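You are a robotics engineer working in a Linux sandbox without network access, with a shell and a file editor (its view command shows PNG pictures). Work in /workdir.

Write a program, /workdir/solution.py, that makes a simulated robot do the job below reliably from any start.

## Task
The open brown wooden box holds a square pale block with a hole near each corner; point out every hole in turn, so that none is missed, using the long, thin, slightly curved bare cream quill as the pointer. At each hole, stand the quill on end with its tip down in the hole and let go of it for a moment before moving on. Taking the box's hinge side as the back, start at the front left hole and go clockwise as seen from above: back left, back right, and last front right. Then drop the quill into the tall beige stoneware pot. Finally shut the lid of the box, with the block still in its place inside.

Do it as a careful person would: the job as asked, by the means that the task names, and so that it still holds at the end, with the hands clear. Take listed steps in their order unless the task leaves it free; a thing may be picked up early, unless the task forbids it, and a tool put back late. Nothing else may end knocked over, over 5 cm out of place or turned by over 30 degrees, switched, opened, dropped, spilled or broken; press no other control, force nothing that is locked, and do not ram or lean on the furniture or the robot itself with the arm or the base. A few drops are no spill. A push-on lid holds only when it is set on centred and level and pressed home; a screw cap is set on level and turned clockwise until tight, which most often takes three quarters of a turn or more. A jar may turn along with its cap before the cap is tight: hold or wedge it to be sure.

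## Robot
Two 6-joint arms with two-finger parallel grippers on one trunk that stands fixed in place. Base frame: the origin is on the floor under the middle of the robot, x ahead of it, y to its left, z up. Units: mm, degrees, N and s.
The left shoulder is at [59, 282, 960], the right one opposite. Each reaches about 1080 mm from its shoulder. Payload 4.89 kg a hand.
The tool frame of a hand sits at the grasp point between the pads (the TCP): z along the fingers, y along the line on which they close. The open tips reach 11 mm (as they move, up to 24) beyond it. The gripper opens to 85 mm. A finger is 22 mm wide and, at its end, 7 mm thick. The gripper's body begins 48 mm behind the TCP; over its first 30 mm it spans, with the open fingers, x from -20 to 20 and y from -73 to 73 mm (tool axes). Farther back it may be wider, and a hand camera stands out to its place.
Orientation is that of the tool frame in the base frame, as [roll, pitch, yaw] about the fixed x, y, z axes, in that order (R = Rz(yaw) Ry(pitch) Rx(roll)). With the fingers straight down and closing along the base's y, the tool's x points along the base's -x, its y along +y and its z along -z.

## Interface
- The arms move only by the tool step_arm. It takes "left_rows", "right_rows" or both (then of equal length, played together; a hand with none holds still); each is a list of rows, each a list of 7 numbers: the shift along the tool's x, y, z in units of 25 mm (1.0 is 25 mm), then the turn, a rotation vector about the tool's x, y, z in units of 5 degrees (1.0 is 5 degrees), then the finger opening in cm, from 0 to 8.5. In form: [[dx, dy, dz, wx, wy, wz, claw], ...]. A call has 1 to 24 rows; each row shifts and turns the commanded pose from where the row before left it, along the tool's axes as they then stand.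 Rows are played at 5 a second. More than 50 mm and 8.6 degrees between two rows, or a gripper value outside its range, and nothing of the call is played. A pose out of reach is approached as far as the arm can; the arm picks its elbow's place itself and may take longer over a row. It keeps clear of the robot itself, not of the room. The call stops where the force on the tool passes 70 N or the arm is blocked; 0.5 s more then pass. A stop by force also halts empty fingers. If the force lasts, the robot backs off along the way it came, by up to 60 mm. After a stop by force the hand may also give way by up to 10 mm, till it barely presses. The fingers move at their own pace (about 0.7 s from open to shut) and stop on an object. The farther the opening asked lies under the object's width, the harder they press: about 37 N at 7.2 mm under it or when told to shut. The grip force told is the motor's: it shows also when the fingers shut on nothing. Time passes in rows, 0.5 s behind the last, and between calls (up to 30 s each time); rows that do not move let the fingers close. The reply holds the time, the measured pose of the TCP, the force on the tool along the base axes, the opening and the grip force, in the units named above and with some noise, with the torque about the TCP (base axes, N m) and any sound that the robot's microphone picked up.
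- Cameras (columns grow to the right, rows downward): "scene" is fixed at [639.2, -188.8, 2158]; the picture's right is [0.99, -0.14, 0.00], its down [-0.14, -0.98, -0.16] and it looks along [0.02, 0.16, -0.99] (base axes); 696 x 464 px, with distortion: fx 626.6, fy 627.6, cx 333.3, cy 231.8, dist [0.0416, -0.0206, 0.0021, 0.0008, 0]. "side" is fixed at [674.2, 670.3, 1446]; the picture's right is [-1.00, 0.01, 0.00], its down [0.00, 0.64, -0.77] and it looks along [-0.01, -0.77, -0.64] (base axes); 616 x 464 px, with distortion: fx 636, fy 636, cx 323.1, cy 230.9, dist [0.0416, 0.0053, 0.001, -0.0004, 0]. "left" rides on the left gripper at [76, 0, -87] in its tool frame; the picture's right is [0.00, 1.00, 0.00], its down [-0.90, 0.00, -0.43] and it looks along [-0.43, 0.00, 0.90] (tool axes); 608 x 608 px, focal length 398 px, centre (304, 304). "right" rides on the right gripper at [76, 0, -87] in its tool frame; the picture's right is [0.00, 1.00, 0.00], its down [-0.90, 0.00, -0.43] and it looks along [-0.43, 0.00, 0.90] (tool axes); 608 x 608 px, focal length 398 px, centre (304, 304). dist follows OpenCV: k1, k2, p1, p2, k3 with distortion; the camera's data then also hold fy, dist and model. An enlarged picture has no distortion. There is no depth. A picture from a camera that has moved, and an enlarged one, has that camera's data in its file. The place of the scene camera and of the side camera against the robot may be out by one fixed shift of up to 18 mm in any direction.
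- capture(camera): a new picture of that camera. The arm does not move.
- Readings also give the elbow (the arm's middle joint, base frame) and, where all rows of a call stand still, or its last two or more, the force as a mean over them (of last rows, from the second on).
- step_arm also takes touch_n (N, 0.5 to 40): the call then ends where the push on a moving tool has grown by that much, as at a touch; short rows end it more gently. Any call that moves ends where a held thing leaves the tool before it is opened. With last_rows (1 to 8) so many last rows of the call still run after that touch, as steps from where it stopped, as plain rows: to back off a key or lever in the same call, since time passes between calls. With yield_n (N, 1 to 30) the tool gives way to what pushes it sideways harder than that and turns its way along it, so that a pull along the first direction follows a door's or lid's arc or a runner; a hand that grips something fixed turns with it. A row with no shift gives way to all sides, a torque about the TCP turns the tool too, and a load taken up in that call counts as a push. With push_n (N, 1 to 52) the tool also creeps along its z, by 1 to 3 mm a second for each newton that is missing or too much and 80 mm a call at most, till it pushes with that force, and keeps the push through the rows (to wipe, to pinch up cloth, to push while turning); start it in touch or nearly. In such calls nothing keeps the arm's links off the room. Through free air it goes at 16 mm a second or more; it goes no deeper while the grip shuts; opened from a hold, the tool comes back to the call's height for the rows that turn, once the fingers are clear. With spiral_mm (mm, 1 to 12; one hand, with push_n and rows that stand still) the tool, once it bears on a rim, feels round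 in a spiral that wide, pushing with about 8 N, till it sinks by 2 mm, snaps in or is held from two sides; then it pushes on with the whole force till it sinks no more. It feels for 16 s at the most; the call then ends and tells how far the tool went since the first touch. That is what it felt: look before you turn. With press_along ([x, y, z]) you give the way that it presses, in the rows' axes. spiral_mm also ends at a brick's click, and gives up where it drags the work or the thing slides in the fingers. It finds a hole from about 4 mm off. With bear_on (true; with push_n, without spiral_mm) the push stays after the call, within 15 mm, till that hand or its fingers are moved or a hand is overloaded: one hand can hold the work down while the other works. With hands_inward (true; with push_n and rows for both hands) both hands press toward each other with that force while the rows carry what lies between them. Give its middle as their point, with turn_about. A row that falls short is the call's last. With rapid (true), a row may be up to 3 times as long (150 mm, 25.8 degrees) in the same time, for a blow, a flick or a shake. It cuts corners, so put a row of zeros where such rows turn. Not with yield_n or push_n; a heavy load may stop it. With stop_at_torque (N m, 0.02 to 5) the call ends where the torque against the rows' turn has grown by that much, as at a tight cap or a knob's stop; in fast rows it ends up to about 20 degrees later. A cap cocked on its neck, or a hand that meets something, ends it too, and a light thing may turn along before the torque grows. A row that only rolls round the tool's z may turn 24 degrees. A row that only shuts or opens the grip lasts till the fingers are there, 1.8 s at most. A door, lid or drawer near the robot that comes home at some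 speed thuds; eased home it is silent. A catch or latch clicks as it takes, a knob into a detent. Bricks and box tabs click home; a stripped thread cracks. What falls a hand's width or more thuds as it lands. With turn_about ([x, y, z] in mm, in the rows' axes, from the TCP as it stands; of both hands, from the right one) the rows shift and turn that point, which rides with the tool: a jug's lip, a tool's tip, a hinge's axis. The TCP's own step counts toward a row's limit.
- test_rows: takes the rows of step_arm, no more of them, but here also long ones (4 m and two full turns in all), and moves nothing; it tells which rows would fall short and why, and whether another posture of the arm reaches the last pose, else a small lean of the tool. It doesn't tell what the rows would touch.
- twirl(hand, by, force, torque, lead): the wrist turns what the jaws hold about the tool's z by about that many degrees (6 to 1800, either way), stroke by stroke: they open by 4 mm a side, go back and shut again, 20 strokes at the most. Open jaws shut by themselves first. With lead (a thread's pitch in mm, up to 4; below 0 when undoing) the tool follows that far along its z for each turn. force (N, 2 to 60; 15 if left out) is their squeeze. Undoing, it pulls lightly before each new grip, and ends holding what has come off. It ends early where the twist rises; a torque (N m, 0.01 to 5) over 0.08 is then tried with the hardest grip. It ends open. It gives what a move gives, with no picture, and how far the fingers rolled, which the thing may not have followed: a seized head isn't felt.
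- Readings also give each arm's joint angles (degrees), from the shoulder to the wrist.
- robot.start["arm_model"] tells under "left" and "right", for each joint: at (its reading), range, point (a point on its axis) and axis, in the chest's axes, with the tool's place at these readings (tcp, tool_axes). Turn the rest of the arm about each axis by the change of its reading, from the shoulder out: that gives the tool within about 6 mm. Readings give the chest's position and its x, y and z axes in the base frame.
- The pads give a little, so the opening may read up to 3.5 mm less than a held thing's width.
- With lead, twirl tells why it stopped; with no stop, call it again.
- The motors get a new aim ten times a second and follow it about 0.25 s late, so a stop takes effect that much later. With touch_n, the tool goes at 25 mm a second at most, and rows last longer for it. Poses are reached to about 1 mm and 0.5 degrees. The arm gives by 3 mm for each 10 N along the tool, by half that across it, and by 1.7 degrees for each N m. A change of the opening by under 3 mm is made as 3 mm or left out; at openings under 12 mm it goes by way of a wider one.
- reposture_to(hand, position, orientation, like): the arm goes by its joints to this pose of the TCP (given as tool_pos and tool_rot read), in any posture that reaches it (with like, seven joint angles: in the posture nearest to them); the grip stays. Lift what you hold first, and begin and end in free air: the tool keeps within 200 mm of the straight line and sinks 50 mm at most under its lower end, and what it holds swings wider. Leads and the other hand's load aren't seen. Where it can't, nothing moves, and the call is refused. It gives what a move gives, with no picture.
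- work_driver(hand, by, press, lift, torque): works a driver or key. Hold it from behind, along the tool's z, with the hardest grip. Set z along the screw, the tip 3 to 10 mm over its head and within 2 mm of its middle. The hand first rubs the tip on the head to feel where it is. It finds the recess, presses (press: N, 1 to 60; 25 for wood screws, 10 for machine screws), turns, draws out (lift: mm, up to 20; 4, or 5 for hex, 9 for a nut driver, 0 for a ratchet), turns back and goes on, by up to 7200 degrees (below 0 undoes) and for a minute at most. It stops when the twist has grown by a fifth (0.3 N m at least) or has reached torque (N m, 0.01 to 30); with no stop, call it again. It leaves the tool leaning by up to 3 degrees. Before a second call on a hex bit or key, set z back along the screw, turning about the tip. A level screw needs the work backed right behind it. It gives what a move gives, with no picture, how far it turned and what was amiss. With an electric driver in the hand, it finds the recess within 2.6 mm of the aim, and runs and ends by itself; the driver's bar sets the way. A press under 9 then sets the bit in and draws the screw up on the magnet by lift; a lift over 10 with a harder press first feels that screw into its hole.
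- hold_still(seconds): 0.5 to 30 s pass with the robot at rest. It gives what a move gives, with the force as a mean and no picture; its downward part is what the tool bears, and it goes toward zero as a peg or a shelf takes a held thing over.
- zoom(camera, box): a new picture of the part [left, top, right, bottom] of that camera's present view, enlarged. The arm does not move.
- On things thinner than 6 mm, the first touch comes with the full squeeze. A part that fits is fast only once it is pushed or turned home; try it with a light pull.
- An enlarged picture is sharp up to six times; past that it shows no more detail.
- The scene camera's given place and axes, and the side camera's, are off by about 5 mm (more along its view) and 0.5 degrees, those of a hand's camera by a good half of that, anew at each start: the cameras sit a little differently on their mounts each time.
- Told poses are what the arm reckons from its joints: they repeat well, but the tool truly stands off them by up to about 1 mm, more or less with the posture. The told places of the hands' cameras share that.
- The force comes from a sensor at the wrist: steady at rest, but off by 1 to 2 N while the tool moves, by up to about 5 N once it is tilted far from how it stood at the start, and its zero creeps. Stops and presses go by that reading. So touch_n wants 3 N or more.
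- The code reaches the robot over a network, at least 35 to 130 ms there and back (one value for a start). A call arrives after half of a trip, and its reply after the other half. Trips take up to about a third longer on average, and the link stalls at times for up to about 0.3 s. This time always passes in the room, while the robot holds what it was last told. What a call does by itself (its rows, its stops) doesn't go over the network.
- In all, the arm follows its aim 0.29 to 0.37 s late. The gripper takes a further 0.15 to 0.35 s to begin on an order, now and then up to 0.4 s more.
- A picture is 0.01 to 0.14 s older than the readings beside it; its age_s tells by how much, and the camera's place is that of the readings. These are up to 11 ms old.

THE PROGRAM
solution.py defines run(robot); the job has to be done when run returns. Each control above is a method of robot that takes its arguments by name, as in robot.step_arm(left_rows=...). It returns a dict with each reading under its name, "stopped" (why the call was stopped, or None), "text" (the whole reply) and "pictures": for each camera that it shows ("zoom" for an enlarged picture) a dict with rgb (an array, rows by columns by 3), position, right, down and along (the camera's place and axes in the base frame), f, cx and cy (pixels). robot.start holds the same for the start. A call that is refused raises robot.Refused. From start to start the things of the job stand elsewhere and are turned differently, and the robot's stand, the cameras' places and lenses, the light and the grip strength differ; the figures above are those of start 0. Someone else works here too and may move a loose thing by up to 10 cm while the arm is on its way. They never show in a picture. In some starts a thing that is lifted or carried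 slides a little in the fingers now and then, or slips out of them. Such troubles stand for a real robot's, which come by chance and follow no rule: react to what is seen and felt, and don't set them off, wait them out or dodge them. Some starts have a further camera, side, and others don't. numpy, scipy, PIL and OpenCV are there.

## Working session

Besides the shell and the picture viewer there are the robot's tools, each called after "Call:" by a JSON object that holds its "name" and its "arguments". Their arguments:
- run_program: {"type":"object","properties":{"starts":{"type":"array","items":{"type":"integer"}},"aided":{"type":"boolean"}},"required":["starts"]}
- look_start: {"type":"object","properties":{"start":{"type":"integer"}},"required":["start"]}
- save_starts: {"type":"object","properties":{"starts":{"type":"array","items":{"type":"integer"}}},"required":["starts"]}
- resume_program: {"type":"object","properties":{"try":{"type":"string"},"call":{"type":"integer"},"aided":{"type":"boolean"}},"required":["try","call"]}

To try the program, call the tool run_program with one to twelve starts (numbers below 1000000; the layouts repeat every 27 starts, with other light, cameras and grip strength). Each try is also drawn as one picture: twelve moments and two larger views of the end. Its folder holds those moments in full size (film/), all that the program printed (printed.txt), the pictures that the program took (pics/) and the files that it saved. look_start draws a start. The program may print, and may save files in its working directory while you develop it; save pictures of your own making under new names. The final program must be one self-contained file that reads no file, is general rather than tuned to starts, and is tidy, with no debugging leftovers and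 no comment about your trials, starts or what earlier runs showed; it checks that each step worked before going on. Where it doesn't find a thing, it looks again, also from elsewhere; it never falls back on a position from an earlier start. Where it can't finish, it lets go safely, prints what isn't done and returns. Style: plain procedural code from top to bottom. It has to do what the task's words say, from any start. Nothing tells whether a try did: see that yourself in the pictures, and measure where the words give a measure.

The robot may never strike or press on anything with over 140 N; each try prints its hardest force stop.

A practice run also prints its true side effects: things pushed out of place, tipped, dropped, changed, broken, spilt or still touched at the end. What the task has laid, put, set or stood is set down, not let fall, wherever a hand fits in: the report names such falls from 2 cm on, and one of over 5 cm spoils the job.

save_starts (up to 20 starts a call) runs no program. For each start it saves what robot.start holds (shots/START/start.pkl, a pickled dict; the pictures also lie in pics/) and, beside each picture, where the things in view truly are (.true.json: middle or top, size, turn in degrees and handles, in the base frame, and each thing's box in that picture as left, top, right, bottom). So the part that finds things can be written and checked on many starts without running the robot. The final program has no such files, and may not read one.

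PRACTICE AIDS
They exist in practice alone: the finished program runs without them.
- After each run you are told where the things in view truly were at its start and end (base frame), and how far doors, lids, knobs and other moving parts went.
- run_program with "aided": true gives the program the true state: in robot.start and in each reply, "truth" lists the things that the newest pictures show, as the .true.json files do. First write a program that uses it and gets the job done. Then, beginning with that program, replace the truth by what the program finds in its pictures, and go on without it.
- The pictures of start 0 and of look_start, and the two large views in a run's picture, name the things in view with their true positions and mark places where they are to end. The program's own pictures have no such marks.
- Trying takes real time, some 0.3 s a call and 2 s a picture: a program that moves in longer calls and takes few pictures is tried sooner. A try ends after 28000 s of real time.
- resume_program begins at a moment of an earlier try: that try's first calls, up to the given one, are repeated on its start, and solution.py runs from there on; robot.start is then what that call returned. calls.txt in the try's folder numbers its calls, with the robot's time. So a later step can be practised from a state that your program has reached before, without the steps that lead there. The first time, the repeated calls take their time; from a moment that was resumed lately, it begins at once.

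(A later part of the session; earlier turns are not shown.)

```bash
cd /workdir; cat dev/p4_quillsee.py dev/p5_pick.py
```

```text
# ---------------------------------------------------------------- seeing the quill
#
# What is known of the quill is kept as marks (station, point, direction, doubt): the quill's middle line at that
# station lies level with the point along the direction, to within the doubt.

def hidden(view, points):
    """Which points the box, the pot, the block or a hand hide from the view."""
    eye = lens_frame(view)[0]
    rays, lengths = unit(eye - points), norm(eye - points)
    probes = points[:, None] + rays[:, None] * np.arange(2, 130, 3.0)[:, None]
    covered = (room_distance(probes.reshape(-1, 3)).reshape(len(points), -1) < 0.5).any(1)
    balls = view.arms[norm(view.arms[:, :3] - eye) > view.arms[:, 3] + 20]
    offsets = balls[None, :, :3] - points[:, None]
    nearest = np.clip((offsets * rays[:, None]).sum(2), 0, lengths[:, None])
    return covered | (norm(offsets - nearest[..., None] * rays[:, None]) < balls[:, 3]).any(1)


def trace(view, quill, spread, with_ends=True, tone=paleness):
    """Look for the quill in the view, up to spread = (tip, bow, cut end, lengthwise) mm off its guessed pose.

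    Gives its marks, ends and widths, and how many mm of it lie open to the view, are seen, and are seen to be pale.
    """
    step, eye, axis = 0.2, lens_frame(view)[0], quill[1][:, 0]
    stations = np.arange(-spread[3] - 5, QUILL_LENGTH + spread[3] + 5, 0.5)
    points = place(quill, quill_line(stations))
    across = unit(np.cross(axis, points - eye))
    middle = int((1.3 * max(spread[0], spread[2]) + spread[1] + 5) / step)
    offsets = np.arange(-middle, middle + 1) * step
    image = tone(smoothed(view, points[len(points) // 2], 0.2))
    sharp = sample(image, project(view, points[:, None] + offsets[:, None] * across[:, None]))
    strip = ndimage.convolve1d(sharp, np.full(7, 1 / 7), axis=0)

    # A bar has an edge on either side; one that is paler than its ground counts most.
    rise = np.nan_to_num(np.roll(strip, -3, 1) - np.roll(strip, 3, 1))
    radii = np.interp(stations, QUILL_X, np.maximum(QUILL_RADIUS, 1.4))
    rows, columns = np.arange(len(stations))[:, None], np.arange(len(offsets))
    reach = np.round(radii / step).astype(int)[:, None]
    left, right = rise[rows, (columns - reach) % len(offsets)], -rise[rows, (columns + reach) % len(offsets)]
    bar = np.tanh(np.maximum(np.minimum(left, right), 0.4 * np.minimum(np.abs(left), np.abs(right))) / 0.04)

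    share, bow = stations / QUILL_LENGTH, quill_line(stations)[:, 1] / max(QUILL_BOW)
    shapes = np.array(list(itertools.product(*(np.arange(-s, s + 0.01, d) for s, d in zip(spread, (0.5, 1.0, 0.5))))))
    curves = np.round(shapes @ np.array([1 - share, bow, share])[:, ::6] / step).astype(int) + middle
    weight = ((stations > 0) & (stations < QUILL_LENGTH))[::6]
    best = shapes[(bar[rows[::6, 0], curves] @ weight).argmax()]
    curve = np.round(best @ [1 - share, bow, share] / step).astype(int) + middle

    # Each edge is then placed by itself.
    bands = [curve[:, None] + sign * reach + np.arange(-4, 5) for sign in (-1, 1)]
    edges = [band[rows[:, 0], np.abs(rise[rows, band]).argmax(1)] for band in bands]
    centres = points + across * ((offsets[edges[0]] + offsets[edges[1]]) / 2)[:, None]
    strength = bar[rows, curve[:, None] + np.arange(-2, 3)].max(1)
    in_view = np.isfinite(strip[rows[:, 0], curve]) & ~hidden(view, centres)

    # An end counts only where it shows against an even ground.
    ground = np.nan_to_num(np.mean([sharp[rows, curve[:, None] + sign * np.arange(14, 19)] for sign in (-1, 1)], (0, 2)))
    paler = np.nan_to_num(sharp[rows, curve[:, None] + np.arange(-3, 4)].mean(1) - ground)
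    contrast, ends, slide = np.abs(paler), {}, 0.0
    for station, inward in ((QUILL_LENGTH, -1), (0.0, 1)) if with_ends else ():
        places = np.flatnonzero(np.abs(stations - station) <= spread[3])
        inner, outer = (places[:, None] + sign * inward * np.arange(1, 9) for sign in (1, -1))
        drop = contrast[inner].mean(1) - contrast[outer].mean(1)
        even = np.abs(ground[inner].mean(1) - ground[outer].mean(1)) < 0.6 * drop
        last = [np.sum(strength[i::-inward][3:33] > 0.6) < 4 for i in places]
        drop *= even & last & in_view[inner].all(1) & in_view[outer].all(1)
        if drop.max() > 0.04:
            end = places[drop.argmax()]
            point = points[end] + across[end] * offsets[curve[end]]
            slant = abs(axis @ unit(point - eye))
            ends[station] = point + inward * axis * QUILL_RADIUS[0] * slant / np.sqrt(1.05 - slant ** 2)
            slide = (ends[station] - points[end]) @ axis + stations[end] - station

    on_quill = in_view & (stations - slide > 2) & (stations - slide < QUILL_LENGTH - 2)
    found = on_quill & (strength > 0.45)
    marks = [(stations[i] - slide, centres[i], unit(np.cross(axis, centres[i] - eye)), 0.35 / strength[i])
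             for i in np.flatnonzero(found) if i % 4 == 0]
    marks += [(station, point, unit(np.cross(np.cross(axis, point - eye), point - eye)), 0.4)
              for station, point in ends.items()]
    return SimpleNamespace(marks=marks, ends=ends, stations=stations[found] - slide,
                           widths=(edges[1] - edges[0])[found] * step, seen=found.sum() / 2, open=on_quill.sum() / 2,
                           pale=(found & (paler > 0.08)).sum() / 2)


def ties(station, point, doubts, directions=np.eye(3)):
    return [(station, point, direction, doubt) for direction, doubt in zip(directions.T, doubts)]


def fit_quill(marks, guess):
    """The quill's pose that suits the marks best."""
    stations, points, directions, doubts = (np.array(column) for column in zip(*marks))
    share, arch = stations / QUILL_LENGTH, max(QUILL_BOW)
    blend = np.column_stack([1 - share, quill_line(stations)[:, 1] / arch, share])

    def misfit(x):
        tip, bow, end = x.reshape(3, 3)
        shape = [(norm(end - tip) - QUILL_LENGTH) / 0.5, (norm(bow) - arch) / 0.4, bow @ unit(end - tip) / 0.1]
        return np.r_[((blend @ x.reshape(3, 3) - points) * directions).sum(1) / doubts, shape]

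    start = np.r_[guess[0], arch * guess[1][:, 1], place(guess, [QUILL_LENGTH, 0, 0])]
    rough = optimize.least_squares(misfit, start, loss="soft_l1").x
    tip, bow, end = optimize.least_squares(misfit, rough, loss="cauchy", f_scale=1.5).x.reshape(3, 3)
    return tip, axes(end - tip, bow)[:, [2, 0, 1]]


def measure_quill(views, guess, spread, known, with_ends=True):
    """The quill's pose from the views and the marks known beforehand, and what each view showed of it."""
    loose = [mark for station in (0, 60, 120) for mark in ties(station, place(guess, quill_line(station)), [15] * 3)]
    quill = guess
    for reach in (spread, (2, 1, 2, max(spread[3] / 2, 3)), (1, 1, 1, 3)):
        traces = [trace(view, quill, reach, with_ends) for view in views]
        marks = [mark for t in traces if t.seen > 12 for mark in t.marks]
        quill = fit_quill(marks + known + loose, quill)
    return quill, traces


def spot_quill(view, frame, half):
    """Likely frames of the quill lying in the frame's plane: bare pale lines as long as it is, the clearest first."""
    image, grid = top_view(view, frame, half, 1.0)
    pale = cv2.GaussianBlur(paleness(image), (0, 0), 0.8)
    size = int(norm(pale.shape))
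    headings, scores = np.arange(0, 180, 4), []
    for heading in headings:
        matrix = cv2.getRotationMatrix2D((pale.shape[1] / 2, pale.shape[0] / 2), -float(heading), 1)
        matrix[:, 2] += (size - np.array(pale.shape[::-1])) / 2
        strip = cv2.blur(np.nan_to_num(cv2.warpAffine(pale, matrix, (size, size), borderValue=np.nan), nan=2), (1, 7))
        left, right, far_left, far_right = (np.roll(strip, n, 1) for n in (5, -5, 16, -16))
        ridge = np.tanh(np.maximum(strip - np.maximum(left, right) - 0.02, 0) / 0.07)
        vane = np.minimum(np.maximum(np.abs(left - far_left), np.abs(right - far_right)) + np.abs(left - right), 0.2) / 0.2
        body = cv2.blur(cv2.dilate(ridge * (1 - 0.4 * vane), np.ones((1, 5))), (3, 110))
        beyond = cv2.blur(cv2.dilate(ridge, np.ones((1, 7))), (3, 14))
        score = body - 0.3 * (np.roll(beyond, 72, 0) + np.roll(beyond, -72, 0))
        scores.append(cv2.warpAffine(score, matrix, pale.shape[::-1], flags=cv2.WARP_INVERSE_MAP | cv2.INTER_LINEAR))
    found = []
    for i, j in peaks(np.max(scores, 0) * (grid[..., 0] < S.box[0][0] + CLUTTER), 4, 30, 0.45):
        spin = frame[1] @ turn(headings[np.argmax([score[i, j] for score in scores])] * UP)
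        found.append((grid[i, j] - spin @ [QUILL_LENGTH / 2, 1.5, 0], spin))
        RAW.append((grid[i, j], np.max(scores, 0)[i, j]))
    return found


def reversed_quill(quill):
    return compose(quill, (np.array([QUILL_LENGTH, 0, 0]), turn([0, 180, 0])))


def lying_on(height):
    return [(station, (height + 1.9) * UP, UP, 0.3) for station in (0, 60, 120)]


def shape_error(seen, reverse=False):
    """How far the widths that were seen are from the quill's, in mm."""
    stations = QUILL_LENGTH - seen.stations if reverse else seen.stations
    misfit = seen.widths - 2 * np.interp(stations, QUILL_X, QUILL_RADIUS)
    return np.abs(misfit - np.clip(np.median(misfit), -0.3, 0.3)).mean()


def identify_quill(view, guess):
    """The quill's pose if it is the quill that lies on the bench near the guess; else None.

    Among the feathers behind the box only a shaft with both its ends in sight will do.
    """
    quill, (seen,) = measure_quill([view], guess, (7, 5, 7, 12), lying_on(S.table))
    if seen.seen > 60 and shape_error(seen, True) < shape_error(seen):
        quill, (seen,) = measure_quill([view], reversed_quill(quill), (2, 1, 2, 6), lying_on(S.table))
    slack = [abs((point - place(quill, quill_line(station))) @ quill[1][:, 0]) for station, point in seen.ends.items()]
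    DBG('ident', view, place(quill, [60, 1.5, 0]), heading_of(quill[1][:, 0]), seen.seen, seen.open, np.array(slack), seen.seen > 5 and round(shape_error(seen), 2))
    if seen.seen < 95 or not slack or max(slack) > 3:
        return None
    beside_box = place(quill, [60, 0, 0])[0] < S.box[0][0] + FREE_STRIP[1] + 20
    return quill if shape_error(seen) < (0.34 if len(slack) == 2 else 0.25 * beside_box) else None


def pale_lines(view, point):
    """A picture that is near 1 on pale bars as wide as the quill would be at the point, and 0 elsewhere."""
    pale = paleness(smoothed(view, point, 0.7))
    reach = 4.5 * view.focal[0] / norm(point - view.told[0])
    ridge = np.max([pale - np.maximum(moved(pale, u * reach), moved(pale, -u * reach)) for u in compass(12)[:6]], 0)
    return np.tanh(np.maximum(ridge - 0.02, 0) / 0.07).astype(np.float32)


def by_hinge(points, within):
    """Which points lie along the gap under the open lid, where the bench shows through as a pale line."""
    return norm((local(S.box, points) - HINGE)[:, ::2]) < within


def spot_fallen(views, middle):
    """Likely frames of the quill in any position around the middle: pale lines on which the views agree."""
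    step, corner = 2.0, np.array([middle[0] - 150, middle[1] - 170, S.table + 2])
    grid = corner + step * np.indices((150, 170, 80)).transpose(1, 2, 3, 0).reshape(150 * 170, 80, 3)
    votes = [np.nan_to_num(sample(pale_lines(view, middle), project(view, grid))) for view in views]
    votes = np.sort(votes, 0)[:-1].mean(0).ravel()
    strong = np.argsort(-votes)[:20000]
    points = grid.reshape(-1, 3)[strong]
    strong = strong[(room_distance(points) > 0.5) & ~by_hinge(points, 12)]
    volume = np.zeros(len(votes))
    volume[strong] = votes[strong]
    volume = ndimage.maximum_filter(volume.reshape(150, 170, 80), 2)
    a, b = grid.reshape(-1, 3)[np.random.default_rng(0).choice(strong[:3000], (2, 60000))]
    a, b = (ends[np.abs(norm(a - b) - 70) < 40][:15000] for ends in (a, b))
    lines = (a + b)[:, None] / 2 + unit(b - a)[:, None] * np.arange(-110, 111, step)[:, None]
    along = ndimage.map_coordinates(volume, np.moveaxis((lines - corner) / step + 0.5, -1, 0), order=1)
    scores, found = ndimage.uniform_filter1d(along, int(QUILL_LENGTH / step), mode="constant"), []
    centres, best = lines[np.arange(len(lines)), scores.argmax(1)], scores.max(1)
    while len(found) < 5 and best.max() > 0.12:
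        centre, axis = centres[best.argmax()], unit(b - a)[best.argmax()]
        RAW.append((centre, axis, best.max()))
        found.append((centre - axis * QUILL_LENGTH / 2, axes(axis, np.array([0.3, 0.2, 1]))[:, [2, 0, 1]]))
        best[(norm(np.cross(centres - centre, axis)) < 8) & (np.abs(unit(b - a) @ axis) > 0.95)] = 0
    return found


def seated(number):
    """The guessed pose of the quill standing in the hole, and the marks that the hole gives."""
    hole = place(S.block, HOLES[number])
    marks = ties(0, hole - HOLE_DEPTH * UP, [1.2, 1.2, 0.6]) + ties(HOLE_DEPTH, hole, [0.8, 0.8, 1])
    return (hole - HOLE_DEPTH * UP, axes(UP, S.block[1][:, 1])[:, [2, 0, 1]]), marks


def identify_fallen(views, guess, spread, known):
    """How surely the views show the quill near the guess, and its pose, with the lower end taken for its tip."""
    quill, traces = measure_quill(views, guess if guess[1][2, 0] > 0 else reversed_quill(guess), spread, known)
    points = quill_balls(quill)[:, :3]
    traces = [t for t, view in zip(traces, views) if abs(quill[1][:, 0] @ unit(view.told[0] - points[6])) < 0.985]
    DBG('fallen', place(quill, [60, 1.5, 0]), quill[1][:, 0], [(float(t.seen), float(t.open), float(t.pale), list(t.ends)) for t in traces], room_distance(points).min(), points[:, 2].min() - S.table)
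    resting = min(room_distance(points).min(), points[:, 2].min() - S.table) < 8
    other_thing = points[6, 0] > S.box[0][0] + CLUTTER or by_hinge(points, 22).mean() > 0.6
    if other_thing or not resting or sum(t.seen > 45 for t in traces) < 3:
        return 0.0, quill
    ends = sum(len(t.ends) for t in traces)
    return sum(t.seen + t.pale for t in traces) / sum(t.open for t in traces) + 0.1 * min(ends, 4), quill


def fallen_in(views, middle):
    """The quill's pose if the views show it around the middle, in a hole or in any other position; else None."""
    found = [identify_fallen(views, guess, (6, 6, 6, 16), []) for guess in spot_fallen(views, middle)]
    if norm(middle - S.block[0]) < 100:
        found += [identify_fallen(views, guess, (3, 6, 30, 4), known) for guess, known in map(seated, range(4))]
    merit, quill = max(found + [(0.0, None)], key=lambda pair: pair[0])
    RAW.append(found)
    return quill if merit > 1.7 else None


# ---------------------------------------------------------------- taking the quill

def held_quill():
    return compose(pose_of(S.holder), S.grasp)


def upright_pose(grasp, tip, heading):
    """The tool's pose that holds the quill on end with its tip at the point, the fingers pointing at the heading."""
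    orientation = axes(UP, level(heading)) @ axes(tangent(grasp, 20), UP).T
    return tip - orientation @ grasp[0], orientation


def hole_heading(hand, grasp, number):
< truncated lines 257-347 >
... S.block[0][2]])
    in_box = S.lost is not None and np.all(np.abs(local(S.box, S.lost)[:2]) < BOX_HALF + 10)
    quill = find_fallen(middle) if in_box else None
    for count, view in enumerate(overviews(S.lost) if quill is None else ()):
        quill = quill_in(view, *footprint(view, S.table + 2))
        if quill is None and count == 2 and S.lost is not None and not in_box:
            quill = find_fallen(middle)
        if quill is not None:
            break
    if quill is None:
        raise Trouble("the quill isn't found")
    return quill


def find_fallen(middle):
    views = []
    for hand, offset, roll in (("left", (-130, 50, 300), 0), ("left", (-40, 190, 300), 70),
                               ("right", (-10, -40, 340), -60), ("right", (-40, -190, 300), 70)):
        pose = viewing_pose(hand, middle + offset, middle + 30 * UP, roll)
        if pose is not None:
            set_fingers(hand, 85)
            travel(hand, pose)
            views.append(look_closely(hand, middle + 30 * UP, 125))
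            follow_block(views[-1])
    DBG('search', *views)
    return fallen_in(views, middle)


def follow_quill(hand, quill, height, spread, with_end):
    """The quill that lies at this height, measured anew from above it; None if it no longer lies there."""
    view = look_closely(hand, place(quill, quill_line([0, QUILL_LENGTH])), 14)
    known = lying_on(height) + [(0, quill[0], quill[1][:, 0], 3)]
    quill, (seen,) = measure_quill([view], quill, (spread, 2, spread, 6), known)
    DBG('lying', view, place(quill, [60, 1.5, 0]), heading_of(quill[1][:, 0]), seen.seen, seen.open, list(seen.ends))
    return quill if seen.seen > max(0.8 * seen.open, 45) and (seen.ends or not with_end) else None


def approach_quill(quill, goal):
    """Bring a hand just above the lying quill, looking again on the way down since it may be moved."""
    for _ in range(4):
        hand, grip = choose_grip(quill, goal)
        DBG('grip', hand, grip)
        set_fingers(hand, PICK_OPENING)
        for height, spread in ((80, 6), (14, 3)):
            pose = lying_pose(quill, *grip)[0]
            travel(hand, shifted(pose, height * UP))
            last, quill = quill, follow_quill(hand, quill, S.table, spread, height > 50)
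            if quill is None:
                break
        else:
            return hand, *lying_pose(quill, *grip)
        travel(hand, raised(hand, pose, 170))
        quill = quill_in(look(hand), (place(last, [60, 0, 0]), np.eye(3)), [190, 190])
        if quill is None:
            break
    raise Trouble("the quill is no longer where it was seen")


def touch_down(hand, pose):
    """Lower the finger tips till they rest on the bench."""
    glide(hand, shifted(pose, 5 * UP), step=10, rest=2)
    glide(hand, shifted(pose, -4 * UP), step=1, rest=0, touch_n=3)


def pinch(hand, grasp, way_back):
    """Shut the fingers on the quill; if they miss it, draw them back."""
    opening = S.opening[hand]
    set_fingers(hand, 1)
    if not holds(hand):
        set_fingers(hand, opening)
        glide(hand, shifted(pose_of(hand), way_back), step=10, rest=3)
        S.misses += 1
        raise Trouble(MISSED)
    say(hand, 'pinched')
    S.holder, S.grasp, S.standing, S.lost, S.misses = hand, grasp, None, None, 0


def away_from_edge(hand, pose):
    """Poses that raise the quill and bring it in line with the box, where there is bench all round it."""
    off = S.box[0][0] - place(compose(pose, S.grasp), [60, 0, 0])[0]
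    for share in (1, 0.6, 0.3, 0):
        inward = shifted(pose, share * (off - np.clip(off, -20, 60)) * level(0) + 10 * UP)
        way = line(pose, inward, 20) + line(inward, shifted(inward, 45 * UP), 20)
        if all(is_free(hand, step, 1, (5, 10, 15, -99), other_balls(hand)) for step in way):
            break
    return way


def pick_lying(quill, goal):
    hand, pose, grasp = approach_quill(quill, goal)
    touch_down(hand, pose)
    play(hand, [shifted(pose_of(hand), -1.2 * UP)], rest=0)
    pinch(hand, grasp, 60 * UP)
    clear = shifted(pose, 15 * UP)
    play(hand, line(pose_of(hand), clear, 5) + away_from_edge(hand, clear))


def fallen_grip(quill):
    """The hand and pose with the most room to take the quill where it has come to rest; or None."""
    best = 0.0, None
    for station, slant, roll, flip in itertools.product(range(8, 113, 8), range(30, 151, 15), range(0, 360, 20), (1, -1)):
        along = tangent(quill, station)
        inward = turn(roll * along) @ axes(along, np.array([0.1, 0, -1]))[:, 0]
        orientation = axes(inward * np.sin(np.radians(slant)) - along * np.cos(np.radians(slant)), -flip * along)
        if orientation[2, 2] > -0.25:
            continue
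        pose = place(quill, quill_line(station)) - (FINGER_END - 4) * orientation[:, 2], orientation
        balls = hand_balls(PICK_OPENING)
        points = place(pose, balls[:, :3])
        room = (np.minimum(room_distance(points), points[:, 2] - S.table) - balls[:, 3]).min()
        merit = min(room + 3, 11) - 0.04 * abs(slant - 90) - 2 * (1 + orientation[2, 2]) - 0.02 * abs(station - 60)
        for hand in HANDS:
            if merit > best[0] and all(is_free(hand, shifted(pose, shift), PICK_OPENING, (-3, -3, 0, -99))
                                       for shift in (0, -20 * orientation[:, 2], -50 * orientation[:, 2], 90 * UP)):
                best = merit, (hand, pose)
    DBG('fgrip', best[0], *((best[1][0], best[1][1][0] - S.block[0], best[1][1][1][:, 2], best[1][1][1][:, 0]) if best[1] else ()))
    return best[1]


def pick_fallen(quill, hand, pose):
    back, axis = -50 * pose[1][:, 2], quill[1][:, 0]
    set_fingers(hand, PICK_OPENING)
    try:
        S.standing = quill
        travel(hand, shifted(pose, back))
    finally:
        S.standing = None
    glide(hand, shifted(pose, back / 4), step=8, rest=2)
    glide(hand, shifted(pose, -back / 15), step=2, rest=0, touch_n=3)
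    say(hand, 'reached', pose_of(hand)[0] - pose[0])
    pinch(hand, compose(inverse(pose_of(hand)), quill), back)
    tool = pose_of(hand)
    out = shifted(tool, 16 * (axis * np.sign(axis[2]) if abs(axis[2]) > 0.85 else UP))
    play(hand, line(tool, out, 4) + line(out, shifted(tool, 90 * UP), 12))


def pushing_pose(angle, side, lean):
    """The tool's pose with the finger tips at the lid's edge, beside the knob, on its outer (side 1) or inner face."""
    orientation = S.box[1] @ turn([0, 180 - lean, 0])
    spot, reach = ([-LID_LENGTH, 35, LID_THICKNESS], 9) if side > 0 else ([10 - LID_LENGTH, 35, 0], 0)
    return place(lid_frame(angle), spot) - orientation @ [side * FINGER_HALF, 0, FINGER_END - reach], orientation


def swing_lid(angle):
    """Push the open lid to this angle."""
    side = np.sign(S.lid - angle)
    for hand, lean in itertools.product(nearest_hands(S.box[0]), range(25, 51, 5)):
        arc = [pushing_pose(step, side, lean) for step in np.linspace(S.lid + 7 * side, angle - side, 12)]
        above, clear = shifted(arc[0], 35 * UP), shifted(arc[-4], 35 * UP)
        if all(solve_arm(hand, pose) is not None for pose in [above, clear] + arc):
            break
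    else:
        raise Trouble("no hand can get at the lid's edge")
    set_fingers(hand, PICK_OPENING)
    travel(hand, above)
    if not glide(hand, arc[0], step=4, touch_n=4):
        play(hand, arc + arc[:-5:-1])
    glide(hand, clear, step=10)
    if not measure_lid(hand) or abs(S.lid - angle) > 4:
        raise Trouble("the lid hasn't swung as it should")


def pressing_pose(x, y, spin):
    """The tool's pose with the finger tips on a quill that lies on the block at this place in the box."""
    orientation = S.box[1] @ turn([0, -5, 0]) @ turn(spin * UP) @ turn([0, 180, 0])
    return place(S.box, [x, y, BLOCK_TOP + 4]) - FINGER_END * orientation[:, 2], orientation


def slide_to_nook(hand, quill):
    """Press lightly on the quill and slide it over the block till it lies along the box, in the nook; tells its new pose."""
    middle, askew = place(quill, quill_line(60)), askew_in_box(quill)
    x, y, _ = local(S.box, middle)
    inward = np.clip(-0.3 * x, -7, 7)
    start, end = pressing_pose(x + inward, y, askew / 2), pressing_pose(NOOK + inward, 0, -askew / 2)
    play(hand, line(pose_of(hand), shifted(start, 60 * UP), 15) + line(shifted(start, 60 * UP), shifted(start, 6 * UP), 10))
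    glide(hand, shifted(start, -3 * UP), step=1, rest=0, touch_n=3)
    press = (pose_of(hand)[0][2] - start[0][2] - 0.6) * UP
    say(hand, 'press', x, y, askew, press[2])
    if press[2] < 2:
        play(hand, line(shifted(start, press), shifted(end, press), 3))
        spin = turn(-askew * UP)
        quill = middle + S.box[1] @ [NOOK - x, -y, 0] + spin @ (quill[0] - middle), spin @ quill[1]
    glide(hand, shifted(pose_of(hand), 60 * UP), step=10)
    return quill


def askew_in_box(quill):
    """By how much the quill is turned from the box's long sides."""
    return (heading_of(quill[1][:, 0]) - heading_of(S.box[1][:, 1]) + 90) % 180 - 90


def nook_pose(quill):
    """The tool's pose that pinches the quill beyond the block's edge, with its camera over the block."""
    side = -1 if local(S.box, S.block[0])[1] > 0 else 1
    stations = np.arange(QUILL_LENGTH)
    beyond = side * local(S.block, place(quill, quill_line(stations)))[:, 1] - BLOCK_HALF
    station = stations[np.abs(beyond - FINGER_HALF - 3).argmin()]
    along = tangent(quill, station) * np.sign(tangent(quill, station) @ S.box[1][:, 1])
    orientation = axes(-turn(-NOOK_TILT * along) @ UP, -side * along)
    return place(quill, quill_line(station)) - (FINGER_END - 4) * orientation[:, 2], orientation


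def pick_off_block(quill):
    """Take the quill that lies flat on the block. The hand only just fits in between the front wall and the lid."""
    if S.lid < LID_BACK - 4:
        swing_lid(LID_BACK)
    hand = nearest_hands(S.box[0])[0]
    travel(OTHER[hand], S.home[OTHER[hand]])
    set_fingers(hand, 20)
    for _ in range(5):
        travel(hand, shifted(pressing_pose(0, 0, 0), 90 * UP))
        quill = follow_quill(hand, quill, S.block[0][2], 10, True)
        if quill is None:
            raise Trouble("the quill isn't seen lying on the block")
        x, y, _ = local(S.box, place(quill, quill_line(60)))
        if abs(x - NOOK) < 3 and abs(y) < 6 and abs(askew_in_box(quill)) < 4:
            break
        quill = slide_to_nook(hand, quill)
    set_fingers(hand, NOOK_OPENING)
    pose = nook_pose(quill)
    back = -100 * pose[1][:, 2]
    travel(hand, shifted(pose, back))
    glide(hand, shifted(pose, 0.14 * back), step=6, rest=2)
    quill = follow_quill(hand, quill, S.block[0][2], 3, False) or quill
    pose = nook_pose(quill)
    glide(hand, shifted(pose, 0.09 * back), step=2, rest=2)
    for _ in range(2):
        glide(hand, shifted(pose, -0.02 * back), step=1, rest=0, touch_n=4)
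    say(hand, 'reached', pose_of(hand)[0] - pose[0])
    pinch(hand, compose(inverse(pose_of(hand)), quill), back)
    glide(hand, shifted(pose, back), step=6)


def laying_pose(middle, heading):
    """The tool's pose that holds the quill level over the point, with the finger tips on the bench."""
    orientation = axes(level(heading), UP) @ axes(S.grasp[1][:, 0], -UP).T
    position = middle - orientation @ place(S.grasp, [60, 0, 0])
    position[2] = S.table - min(orientation[2] @ [x, 0, FINGER_END] for x in (-FINGER_HALF, FINGER_HALF))
    return position, orientation


def regrips(quills, goal):
    """Whether a working grip will take the quill in each of these poses, once it has been let go."""
    holder, S.holder = S.holder, None
    handy = all(working_grip(quill, goal) for quill in quills)
    S.holder = holder
    return handy


def handy_place(hand, goal):
    """The tool's pose that lays the held quill on free bench between the things, where a working grip takes it."""
    near, far = S.box[0][0] + FREE_STRIP
    now = place(held_quill(), [60, 0, 0]) * [1, 1, 0] + (S.table + 2) * UP
    choices = itertools.product(range(-180, 181, 30), range(-300, 301, 30), range(-180, 180, 20))

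    def effort(choice):
        x, y, spin = choice
        return np.hypot(x, y) + 0.5 * abs(spin) + 2 * max(abs(now[0] + x - S.box[0][0] + 30) - 45, 0)

    for x, y, spin in sorted(choices, key=effort):
        middle, heading = now + [x, y, 0], heading_of(held_quill()[1][:, 0]) + spin
        lying = [(middle + off * level(0) - 60 * level(heading + off), turn((heading + off) * UP)) for off in (0, 9, -9)]
        points = quill_balls(lying[0])[:, :3]
        across_planks = abs(level(heading)[0]) > 0.3
        if across_planks and near < points[:, 0].min() and points[:, 0].max() < far and room_distance(points).min() > 30:
            pose = laying_pose(middle, heading)
            if gets_down_to(hand, pose) and (goal is None or regrips(lying, goal)):
                return pose
    raise Trouble("there is no free place to lay the quill")


def tip_in_box():
    return bool(np.all(np.abs(local(S.box, held_quill()[0])[:2]) < BOX_HALF))


def lift_out(hand):
    """If the quill's tip is in the box, raise it above the rim."""
    rise = S.block[0][2] + HOVER - held_quill()[0][2]
    if rise > 5 and tip_in_box():
        glide(hand, raised(hand, pose_of(hand), rise), step=15)


def lay_down(goal):
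    hand = S.holder
    lift_out(hand)
    pose = handy_place(hand, goal)
    travel(hand, shifted(pose, 50 * UP))
    touch_down(hand, pose)
    say(hand, 'laid', pose_of(hand)[0] - pose[0], place(held_quill(), [60, 0, 0]))
    S.holder = None
    set_fingers(hand, PICK_OPENING)
    glide(hand, shifted(pose, 60 * UP), step=15)


def rescue(quill, goal):
    """Take the quill from an awkward position and lay it on the bench."""
    S.standing, S.lost = None, place(quill, [60, 0, 0])
    grip = fallen_grip(quill)
    if grip is not None:
        pick_fallen(quill, *grip)
    elif np.abs(local(S.block, S.lost)).max() < BLOCK_HALF:
        pick_off_block(quill)
    else:
        raise Trouble("no hand can get at the fallen quill")
    lay_down(goal)


def standing_grips(quill, hands):
    """Ways (hand, pose, grasp) to take the standing quill near its top, with the fingers sloping down."""
    point, along = place(quill, quill_line(GRIP_STATION)), tangent(quill, GRIP_STATION)
    straight = heading_of(S.box[1][:, 0])
    for hand, slant, heading in itertools.product(hands, (50, 60, 70, 80), sorted(range(-60, 61, 10), key=abs)):
        forward = axes(along, level(straight + heading))[:, 0]
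        orientation = axes(forward * np.sin(np.radians(slant)) - along * np.cos(np.radians(slant)), -along)
        pose = point - GRIP_DEPTH * orientation[:, 2], orientation
        grasp = compose(inverse(pose), quill)
        upright = upright_pose(grasp, quill[0], heading_of(orientation[:, 2]))
        way = [shifted(pose, -40 * orientation[:, 2]), pose, upright, shifted(upright, HOVER * UP)]
        if all(is_free(hand, step, GRIP_OPENING, (15, 4, 0, -99)) for step in way):
            yield hand, pose, grasp
```

```bash
cd /workdir; cat dev/p6_holes.py dev/p7_end.py; cat runs/057_start4021/log.txt | head -60
```

```text
# ---------------------------------------------------------------- pointing out the holes

def both_views(hand, points, margin):
    """The points as the working hand and the watching one see them; the block's place is corrected on the way."""
    own = look_closely(hand, points, margin)
    watch = look_closely(OTHER[hand], np.vstack([points, place(S.block, 1.2 * HOLES)]), margin)
    if not follow_block(watch):
        check_box(OTHER[hand])
    return own, watch


def slide_grasp(distance):
    """Take the quill to sit this much farther back in the fingers."""
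    S.grasp = shifted(S.grasp, distance * S.grasp[1][:, 0])


def measure_grasp(hand, with_tip):
    """See with both cameras how the quill sits in the fingers. If that can't be made out, lay it down.

    Its tip shows only above the box, and it counts as slid lengthwise only as far as both cameras agree.
    """
    tool, guess = pose_of(hand), held_quill()
    stations = np.arange(QUILL_LENGTH)
    station = stations[norm(place(S.grasp, quill_line(stations)) - [0, 0, GRIP_DEPTH + 5]).argmin()]
    pinched = place(tool, place(S.grasp, quill_line(station)) * [1, 0, 1])
    known = ties(station, pinched, [25, 2, 25], tool[1]) + [(station, pinched, guess[1][:, 0], 1.0)]
    views = both_views(hand, place(guess, quill_line([0, station])), 33 if with_tip else 18)
    quill, traces = measure_quill(views, guess, (25, 4, 32, 0), known, False)
    points = place(quill, quill_line(stations))
    DBG('grasp', *views, 'moved', compose(inverse(tool), quill)[0] - S.grasp[0], 'pinch', local(tool, place(quill, quill_line(station))), [(float(t.seen), float(t.open)) for t in traces])
    if any(t.seen < min(45, 0.45 * t.open) for t in traces) or slab_distance(tool, *PADS, points).min() > 6:
        lay_down(None)
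        raise Trouble("the quill isn't seen in the fingers")
    S.grasp = compose(inverse(tool), quill)
    if with_tip:
        tips = [trace(view, quill, (1, 1, 1, 20)).ends.get(0.0, quill[0]) for view in views]
        slide_grasp(np.median([0, *local(quill, tips)[:, 0]]))
        LOG('tips', local(quill, tips)[:, 0])
    if norm(points - place(guess, quill_line(stations))).max() > 8:
        raise Trouble(SHIFTED)


def insert(hand, number):
    """Bring the quill's tip down to the bottom of the hole, feeling around if it lands on the edge."""
    def over(height, aside=0.0):
        return upright_pose(S.grasp, place(S.block, HOLES[number] + S.bias[hand] + aside + height * UP), heading)

    def sound(aside):
        """Lower the tip till it touches; tells how far under the block's top it then seems to be."""
        glide(hand, over(SKIM - 2, aside), step=2)
        glide(hand, over(-HOLE_DEPTH - 7, aside), step=1.4, rest=0, touch_n=3.5)
        say(hand, 'in', number, '%g,%g' % tuple(aside[:2]), held_quill()[0] - place(S.block, HOLES[number]))
        return S.block[0][2] - held_quill()[0][2]

    def back_up():
        glide(hand, shifted(pose_of(hand), (S.block[0][2] + SKIM - held_quill()[0][2]) * UP), step=4)

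    heading = hole_heading(hand, S.grasp, number)
    way = line(pose_of(hand), over(SKIM), 8)
    clear = tip_in_box() and all(is_free(hand, pose, S.opening[hand], (15, 1, 0, -99)) for pose in way)
    from_above = S.doubtful or not clear
    S.doubtful, length_known, asides = True, True, ASIDES
    for _ in range(10):
        if from_above:
            lift_out(hand)
            travel(hand, over(HOVER))
            check_box(OTHER[hand])
            measure_grasp(hand, True)
            way = line(pose_of(hand), over(HOVER), 8) + line(over(HOVER), over(55), 15) + line(over(55), over(SKIM), 8)
        play(hand, way, rest=2)
        measure_grasp(hand, False)
        if not length_known:
            slide_grasp(sound(HOLES[number] * [0, -0.5, 0]))
            back_up()
        depth = sound(asides[0])
        if abs(depth - HOLE_DEPTH) < 4:
            S.bias[hand], S.doubtful = np.clip(S.bias[hand] + asides[0] / 2, -2, 2), False
            return
        on_edge = abs(depth) < 2.5
        slide_grasp(min(depth, 0))
        back_up()
        way, asides = [], asides[int(on_edge):]
        length_known = on_edge and len(asides) != 4
        from_above = not length_known
        if len(asides) == 0:
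            break
    raise Trouble("the tip doesn't go into the hole")


def let_go(hand, number):
    """Lean the quill a little, as it will by itself in the wide hole, then open the fingers and draw them back."""
    hole, tool = place(S.block, HOLES[number]), pose_of(hand)
    lean, pivot = turn(6 * unit(np.cross(tool[1][:, 2], UP))), hole - 7 * UP
    play(hand, line(tool, (pivot + lean @ (tool[0] - pivot) + UP, lean @ tool[1]), 3))
    S.holder, S.standing, S.hole, S.worker = None, held_quill(), number, hand
    set_fingers(hand, GRIP_OPENING + 8)
    tool = pose_of(hand)
    glide(hand, shifted(tool, -45 * unit(tool[1][:, 2] - 0.3 * UP)), step=10, rest=8)


def measure_standing(hand):
    """See with both cameras how the quill stands in its hole."""
    views = both_views(hand, place(seated(S.hole)[0], quill_line([10, QUILL_LENGTH])), 30)
    hole, (guess, known) = place(S.block, HOLES[S.hole]), seated(S.hole)
    guess = guess[0], axes(UP, S.standing[1][:, 1])[:, [2, 0, 1]]
    quill, traces = measure_quill(views, guess, (3, 6, 30, 4), known)
    DBG('stand', *views, quill[0] - hole, quill[1][:, 0], [(float(t.seen), float(t.open), list(t.ends)) for t in traces])
    astray = norm(place(quill, quill_line(HOLE_DEPTH)) - hole) > 4 or quill[1][2, 0] < 0.92
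    if astray or any(t.seen < min(30, 0.5 * t.open) for t in traces):
        S.standing, S.lost = None, hole
        raise Trouble("the quill doesn't stand in the hole")
    S.standing, S.unsure = quill, False


def draw_out(goal):
    """Take the standing quill, with a hand that can bring it to the goal, and lift it out of its hole.

    It is set upright first: aslant, it can wedge itself in the hole and take the block along.
    """
    grips = list(standing_grips(S.standing, (S.worker, OTHER[S.worker])))
    if not grips:
        rescue(S.standing, goal)
        return
    hand, pose, _ = next((grip for grip in grips if suits(grip[0], grip[2], goal)), grips[0])
    set_fingers(hand, GRIP_OPENING)
    travel(hand, shifted(pose, -40 * pose[1][:, 2]))
    if hand != S.worker or S.unsure:
        S.worker, before = hand, S.standing
        post_watcher(OTHER[hand])
        measure_standing(hand)
        pose = shifted(pose, place(S.standing, quill_line(GRIP_STATION)) - place(before, quill_line(GRIP_STATION)))
    S.unsure = True
    glide(hand, pose, step=8, rest=2)
    pinch(hand, compose(inverse(pose), S.standing), -45 * pose[1][:, 2])
    hole, heading = place(S.block, HOLES[S.hole]), heading_of(pose[1][:, 2])
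    inside, outside = (upright_pose(S.grasp, hole + height * UP, heading) for height in (2 - HOLE_DEPTH, SKIM))
    play(hand, line(pose_of(hand), inside, 4) + [inside] + line(inside, outside, 3), rest=2)
    before = S.block
    if follow_block(look_closely(OTHER[hand], place(S.block, HOLES), 22)):
        LOG('drawn', local(before, S.block[0]), heading_of(S.block[1][:, 0]) - heading_of(before[1][:, 0]))
        return
    DBG('lifted', look(OTHER[hand]))
    if glide(hand, inside, step=1.5, touch_n=3.5) and held_quill()[0][2] > hole[2] - HOLE_DEPTH / 2:
        glide(hand, outside, step=3)
        check_box(OTHER[hand])
        return
    let_go(hand, S.hole)
    raise Trouble("the block isn't seen to stay down as the quill is lifted")


def pick_up(goal):
    """Find the quill and take it, however it lies or stands."""
    quill, S.doubtful = find_quill(), True
    gaps = norm(place(S.block, HOLES) - place(quill, quill_line(HOLE_DEPTH)))
    if gaps.min() < 6 and quill[1][2, 0] > 0.95:
        S.standing, S.hole, S.unsure = quill, gaps.argmin(), True
        draw_out(goal)
    elif quill_balls(quill)[:, 2].max() < S.table + 10 and any_grip(quill):
        pick_lying(quill, goal)
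    else:
        rescue(quill, goal)


def fetch(goal):
    """Get the quill into a hand that can take it to the goal; tells which hand."""
    if S.standing is not None:
        draw_out(goal)
    for _ in range(4):
        if S.holder is None:
            pick_up(goal)
        if S.holder is not None:
            if suits(S.holder, S.grasp, goal):
                return S.holder
            lay_down(goal)
    raise Trouble("no grip on the quill will do")


def point_out(number):
    hand = fetch(number)
    insert(hand, number)
    let_go(hand, number)
    measure_standing(hand)


# ---------------------------------------------------------------- the pot

def check_pot(hand):
    """See where the pot stands while this hand holds the quill over it; tells whether it is still where it was."""
    before, pose = S.pot, pot_watching_pose(OTHER[hand])
    if pose is not None:
        set_fingers(OTHER[hand], 85)
        travel(OTHER[hand], pose)
    if not (pose is not None and follow_pot(look(OTHER[hand])) or follow_pot(look(hand))) or norm(S.pot - before) > 20:
        lay_down("pot")
        find_pot()
        raise Trouble("the pot wasn't where it had been")
    return norm(S.pot - before) < 6


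def leans_in_pot(view):
    """How long a piece of the quill the view shows running from the pot's floor up to its wall."""
    tip, seen = S.pot - (POT_HEIGHT - 10) * UP, []
    for x, y in compass(14):
        aside = np.array([x, y, 0]) * (POT_MOUTH - 2)
        quill = tip, axes(S.pot + aside - tip, aside)[:, [2, 0, 1]]
        seen.append(trace(view, quill, (14, 4, 8, 0), False, brightness).seen)
    DBG('inpot', view, np.array(seen))
    return max(seen)


def seen_in_pot():
    hands = sorted(HANDS, key=lambda hand: norm(pose_of(hand)[0] - S.pot))
    for hand, offset in itertools.product(hands, ((-25, 0), (0, 25))):
        pose = viewing_pose(hand, S.pot + [*offset, 240], S.pot)
        if pose is not None:
            if norm(pose_of(OTHER[hand])[0] - S.pot) < 150:
                travel(OTHER[hand], S.home[OTHER[hand]])
            set_fingers(hand, 85)
            travel(hand, pose)
            if leans_in_pot(look_closely(hand, S.pot, 50)) > 80:
                return True
    return False


def drop_in_pot():
    """Lower the quill into the pot as far as the hand allows, and let it go."""
    if S.lost is not None and norm((S.lost - S.pot)[:2]) < 100 and seen_in_pot():
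        return
    hand = fetch("pot")
    lift_out(hand)
    for _ in range(3):
        entry = pot_entry(hand, S.grasp)
        if entry is None:
            raise Trouble("the hand can't get at the pot")
        heading, tip = entry
        travel(hand, upright_pose(S.grasp, S.pot + 35 * UP, heading))
        if check_pot(hand):
            break
    tip[:2] = S.pot[:2]
    above, inside = upright_pose(S.grasp, S.pot + 25 * UP, heading), upright_pose(S.grasp, tip, heading)
    glide(hand, above, step=10)
    glide(hand, inside, step=5, touch_n=3.5)
    say(hand, 'pot', held_quill()[0] - tip, tip)
    if held_quill()[0][2] > tip[2] + 40:
        glide(hand, above, step=10)
        lay_down(None)
        raise Trouble("the quill doesn't go into the pot")
    S.holder, S.lost = None, tip
    set_fingers(hand, PICK_OPENING)
    play(hand, [], rest=3)
    glide(hand, shifted(pose_of(hand), 50 * UP - 20 * pose_of(hand)[1][:, 2]), step=10)
    if not seen_in_pot():
        raise Trouble("the quill isn't seen in the pot")


# ---------------------------------------------------------------- the lid

def knob_pose(angle, lean, gap=0.0):
    """The tool's pose with the knob between the finger tips. The hand turns with the lid as far as the bench allows."""
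    orientation = S.box[1] @ turn([0, 180 - min(90 - angle + lean, 70), 0])
    return place(lid_frame(angle), KNOB + [0, 0, gap + 0.15 * abs(lean)]) - 14 * orientation[:, 2], orientation


def behind_lid(lean):
    """The poses just above the lid's edge and beside its knob, both well behind its face."""
    beside = knob_pose(S.lid, lean, 8)
    return shifted(beside, -36 * lid_frame(S.lid)[1][:, 0]), beside


def lid_is_shut(hand):
    """Whether both cameras see the lid's knob where it is with the lid down."""
    knob = place(lid_frame(0), KNOB)
    post_watcher(hand)
    post_watcher(OTHER[hand])
    around, votes = np.indices((29, 29, 41)).transpose(1, 2, 3, 0).reshape(29 * 29, 41, 3) - [14, 14, 10], []
    for view in (look(hand), look(OTHER[hand])):
        shade, reach = np.log(smoothed(view, knob, 2.0)[..., 1] + 6), 11 * view.focal[0] / norm(knob - view.told[0])
        brighter = shade - np.max([moved(shade, u * reach) for u in compass(10)], 0)
        votes.append(np.nan_to_num(sample(brighter, project(view, knob + around)), nan=-1).ravel())
        DBG('knobview', view)
    best = np.sum(votes, 0).argmax()
    DBG('knobseen', around.reshape(-1, 3)[best], np.array(votes)[:, best])
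    return np.min(votes, 0)[best] > 0.2 and around.reshape(-1, 3)[best, 2] < 6


def shut_lid():
    """Take the lid by its knob and lead it down."""
    hands = nearest_hands(S.box[0])
    if S.lid > 45:
        check_box(hands[1])
    elif lid_is_shut(hands[0]):
        return
    if not measure_lid(hands[0]) and S.lid < 45:
        raise Trouble("the lid is seen neither shut nor open")
    if norm(local(S.box, S.block[0])[:2]) > 25:
        raise Trouble("the block isn't in its place")
    if S.lid > LID_UPRIGHT + 4:
        swing_lid(LID_UPRIGHT)
    choices = [(hand, lean) for hand in hands for lean in range(-4, 25, 2)
               if all(solve_arm(hand, shifted(pose, 6 * S.box[1][:, 0])) is not None for pose in behind_lid(lean))]
    if not choices:
        raise Trouble("no hand can get at the lid's knob")
    hand, lean = choices[0]
    set_fingers(hand, 30)
    travel(hand, behind_lid(lean)[0])
    post_watcher(OTHER[hand])
    if measure_box([look(hand), look(OTHER[hand])], S.lid + np.arange(-12, 13, 3))[1] < 0.5:
        raise Trouble("the lid isn't where it was")
    above, beside = behind_lid(lean)
    glide(hand, above, step=8)
    if glide(hand, beside, step=3, touch_n=4):
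        glide(hand, above, step=8)
        raise Trouble("the fingers touch the lid's edge")
    start = S.lid - 2
    glide(hand, knob_pose(start, lean), step=3, rest=2)
    set_fingers(hand, 9)
    say(hand, 'knob', lean)
    try:
        if not 10 < S.reading[hand + "_gripper_width"] < 14:
            raise Trouble("the fingers missed the knob")
        S.lid = 0.0
        play(hand, [knob_pose(angle, lean) for angle in np.arange(start - 3, 12, -3)])
        say(hand, 'low')
        play(hand, [knob_pose(angle, lean) for angle in np.arange(12, -4, -1)], rest=0, touch_n=5)
        say(hand, 'down', pose_of(hand)[0] - knob_pose(0, lean)[0])
    finally:
        set_fingers(hand, 30)
        glide(hand, shifted(pose_of(hand), 45 * unit(0.8 * UP - pose_of(hand)[1][:, 2])), step=10)
    if not lid_is_shut(hand):
        raise Trouble("the lid isn't seen to be shut")


# ---------------------------------------------------------------- the job

def take_stock():
    """After a mishap: find out whether the quill is still in the fingers."""
    hand, S.holder = S.holder, None
    if hand is not None:
        play(hand, [], rest=3)
        if holds(hand):
            S.holder = hand
        else:
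            S.lost = place(compose(pose_of(hand), S.grasp), [60, 0, 0])
            glide(hand, raised(hand, pose_of(hand), 40), step=15)
            set_fingers(hand, PICK_OPENING)


def attempt(step, *arguments):
    """Try the step till it works, or till the same trouble keeps coming back."""
    troubles = []
    while True:
        try:
            if troubles:
                take_stock()
            return step(*arguments)
        except Trouble as trouble:
            print("Trouble:", trouble)
            TROUBLE(step.__name__, trouble)
            troubles.append(str(trouble))
            if len(troubles) == 14 or str(trouble) not in (SLIPPED, SHIFTED, MISSED) and troubles.count(str(trouble)) == 3:
                raise


def put_away():
    if S.holder is not None:
        lay_down(None)


def withdraw():
    """Lay down the quill if it is still held, and take both hands back."""
    for step in [(put_away,)] + [(travel, hand, S.home[hand]) for hand in HANDS]:
        try:
            attempt(*step)
        except Exception as trouble:
            print("The hands couldn't be cleared (%s)." % trouble)


def run(robot):
    begin(robot)
    steps = [("finding the box", find_box), ("finding the pot", find_pot)]
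    steps += [("pointing out the %s hole" % name, point_out, number) for number, name in enumerate(HOLE_NAMES)]
    steps += [("dropping the quill into the pot", drop_in_pot), ("shutting the lid", shut_lid)]
    try:
        while steps:
            attempt(*steps[0][1:])
            DBG('done', steps[0][0], S.reading['t'])
            steps.pop(0)
        print("Done.")
    except Exception as trouble:
        print("Not done (%s): %s." % (trouble, ", ".join(step[0] for step in steps)))
    withdraw()
5 over 001
11 cal 002 left [0, 1, 2, 3]
14 cal 003 left [0, 1, 2, 3]
23 cal 004 left [0, 1, 2, 3]
27 cal 005 right [0, 1, 2, 3]
29 cal 006 right [0, 1, 2, 3]
45 cal 007 right [0, 1, 2, 3]
45 box 008 009 010 011 012 013 [-0.5  0.  -0.3 93. ] 1.17
58 cal 014 right [1, 2]
63 cal 015 right [0, 1, 2, 3]
72 cal 016 left [1, 2]
76 cal 017 left [0, 1, 2, 3]
79 block [780.39 200.69 782.56] 0.15 [ 1.81 -0.26  4.67 -0.18 -0.44 -0.1 ] [ 2.74 -2.04  0.42  0.11 -0.09 -0.49]
79 done finding the box 79.2
88 over 018
93 over 019
104 pot 020 [[ 674.38 -120.22  884.36]] [ 674.84 -119.5   884.36]
104 done finding the pot 104.1
114 over 021
114 ident 022 [ 920.   -216.    761.26] 128.0 0.0 0.0 [] False
114 ident 023 [552.67  26.34 761.29] 44.29 74.5 106.0 [] 0.47
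114 ident 024 [831.99 210.12 761.26] 91.33 16.5 16.5 [] 0.84
121 over 025
121 ident 026 [ 688.57 -203.54  761.25] -174.73 116.0 116.0 [0.76 0.25] 0.11
121 grip left (100.0, 20, 0)
136 lying 027 [ 690.66 -202.27  761.28] -174.62 116.0 116.0 [120.0, 0.0]
138 lying 028 [ 690.53 -202.38  761.28] -174.66 116.0 116.0 [120.0, 0.0]
147 pinched | left F [0.5, -0.4, 3.3] w 2.7 17.0
157 LOST left stopped in row 13 (left hand): the held thing left the tool; the commanded pose is now the measured one [ -30.39 -228.06  169.42] [-0.67 -0.74  0.05]
157 TROUBLE point_out the quill has left the fingers
157 trouble 029
157 trouble 030
157 trouble 031
157 TRUTH ([679.0, -123.0, 814.0], -111.0, 101)
173 over 032
173 ident 033 [897.65 -28.48 761.26] 74.25 97.0 116.0 [0.01] 0.48
173 ident 034 [890.69 -66.01 761.27] -97.0 80.5 115.5 [] 0.46
185 over 035
185 ident 036 [899.22 -23.76 761.25] 74.14 107.0 110.5 [] 0.48
185 ident 037 [666.   -13.   761.26] 60.0 0.0 7.0 [] False
185 ident 038 [867.17 187.44 761.29] 90.06 81.5 116.0 [0.] 0.81
191 over 039
191 ident 040 [894.24 -37.77 761.26] 74.33 95.5 115.5 [] 0.37
191 ident 041 [891.53 -52.49 761.26] 78.1 94.5 116.0 [0.03] 0.27
191 ident 042 [781.   175.   761.26] 0.0 0.0 7.0 [] False
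191 ident 043 [ 948.04 -357.95  760.42] -179.83 76.0 89.0 [] 0.57
210 search 044 045 046 047
210 fallen [ 716.46 -160.53  859.99] [-0.2   0.75  0.63] [(18.5, 22.5, 18.5, [120.0]), (10.5, 103.5, 7.0, []), (34.0, 99.5, 15.0, [120.0])] -1.28 61.68
210 fallen [689.92 -84.85 853.86] [-0.06 -0.53  0.85] [(3.0, 92.0, 0.0, []), (4.5, 81.0, 0.5, []), (66.5, 87.5, 43.0, [120.0, 0.0])] -2.83 42.96
210 fallen [ 717.14 -145.1   850.03] [-0.2   0.7   0.68] [(3.5, 13.5, 2.5, [120.0]), (14.5, 83.0, 14.0, [120.0]), (16.0, 83.0, 7.0, [])] -4.33 50.63
210 fallen [686.96 -92.31 847.04] [0.07 0.07 1.  ] [(18.5, 18.5, 18.5, [120.0]), (0.0, 16.5, 0.0, []), (64.5, 100.0, 58.0, [])] -1.18 27.99
210 fallen [ 684.86 -111.58  855.53] [-0.01 -0.3   0.95] [(0.0, 74.0, 0.0, []), (0.0, 45.5, 0.0, []), (83.5, 101.5, 71.5, []), (105.5, 105.5, 105.5, [120.0])] 4.54 38.5
215 over 048
215 ident 049 [897.07 -25.82 761.26] 74.67 103.0 116.0 [0.01] 0.35
215 ident 050 [483.   -54.   761.26] 164.0 0.0 0.0 [] False
223 over 051
223 ident 052 [900.31 -25.95 761.27] 74.48 110.5 116.0 [3.84 0.1 ] 0.51
223 ident 053 [892.84 -58.16 761.26] 79.07 87.0 115.5 [] 0.38
223 ident 054 [830.   211.   761.26] 96.0 11.5 11.5 [] 0.73
229 over 055
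```

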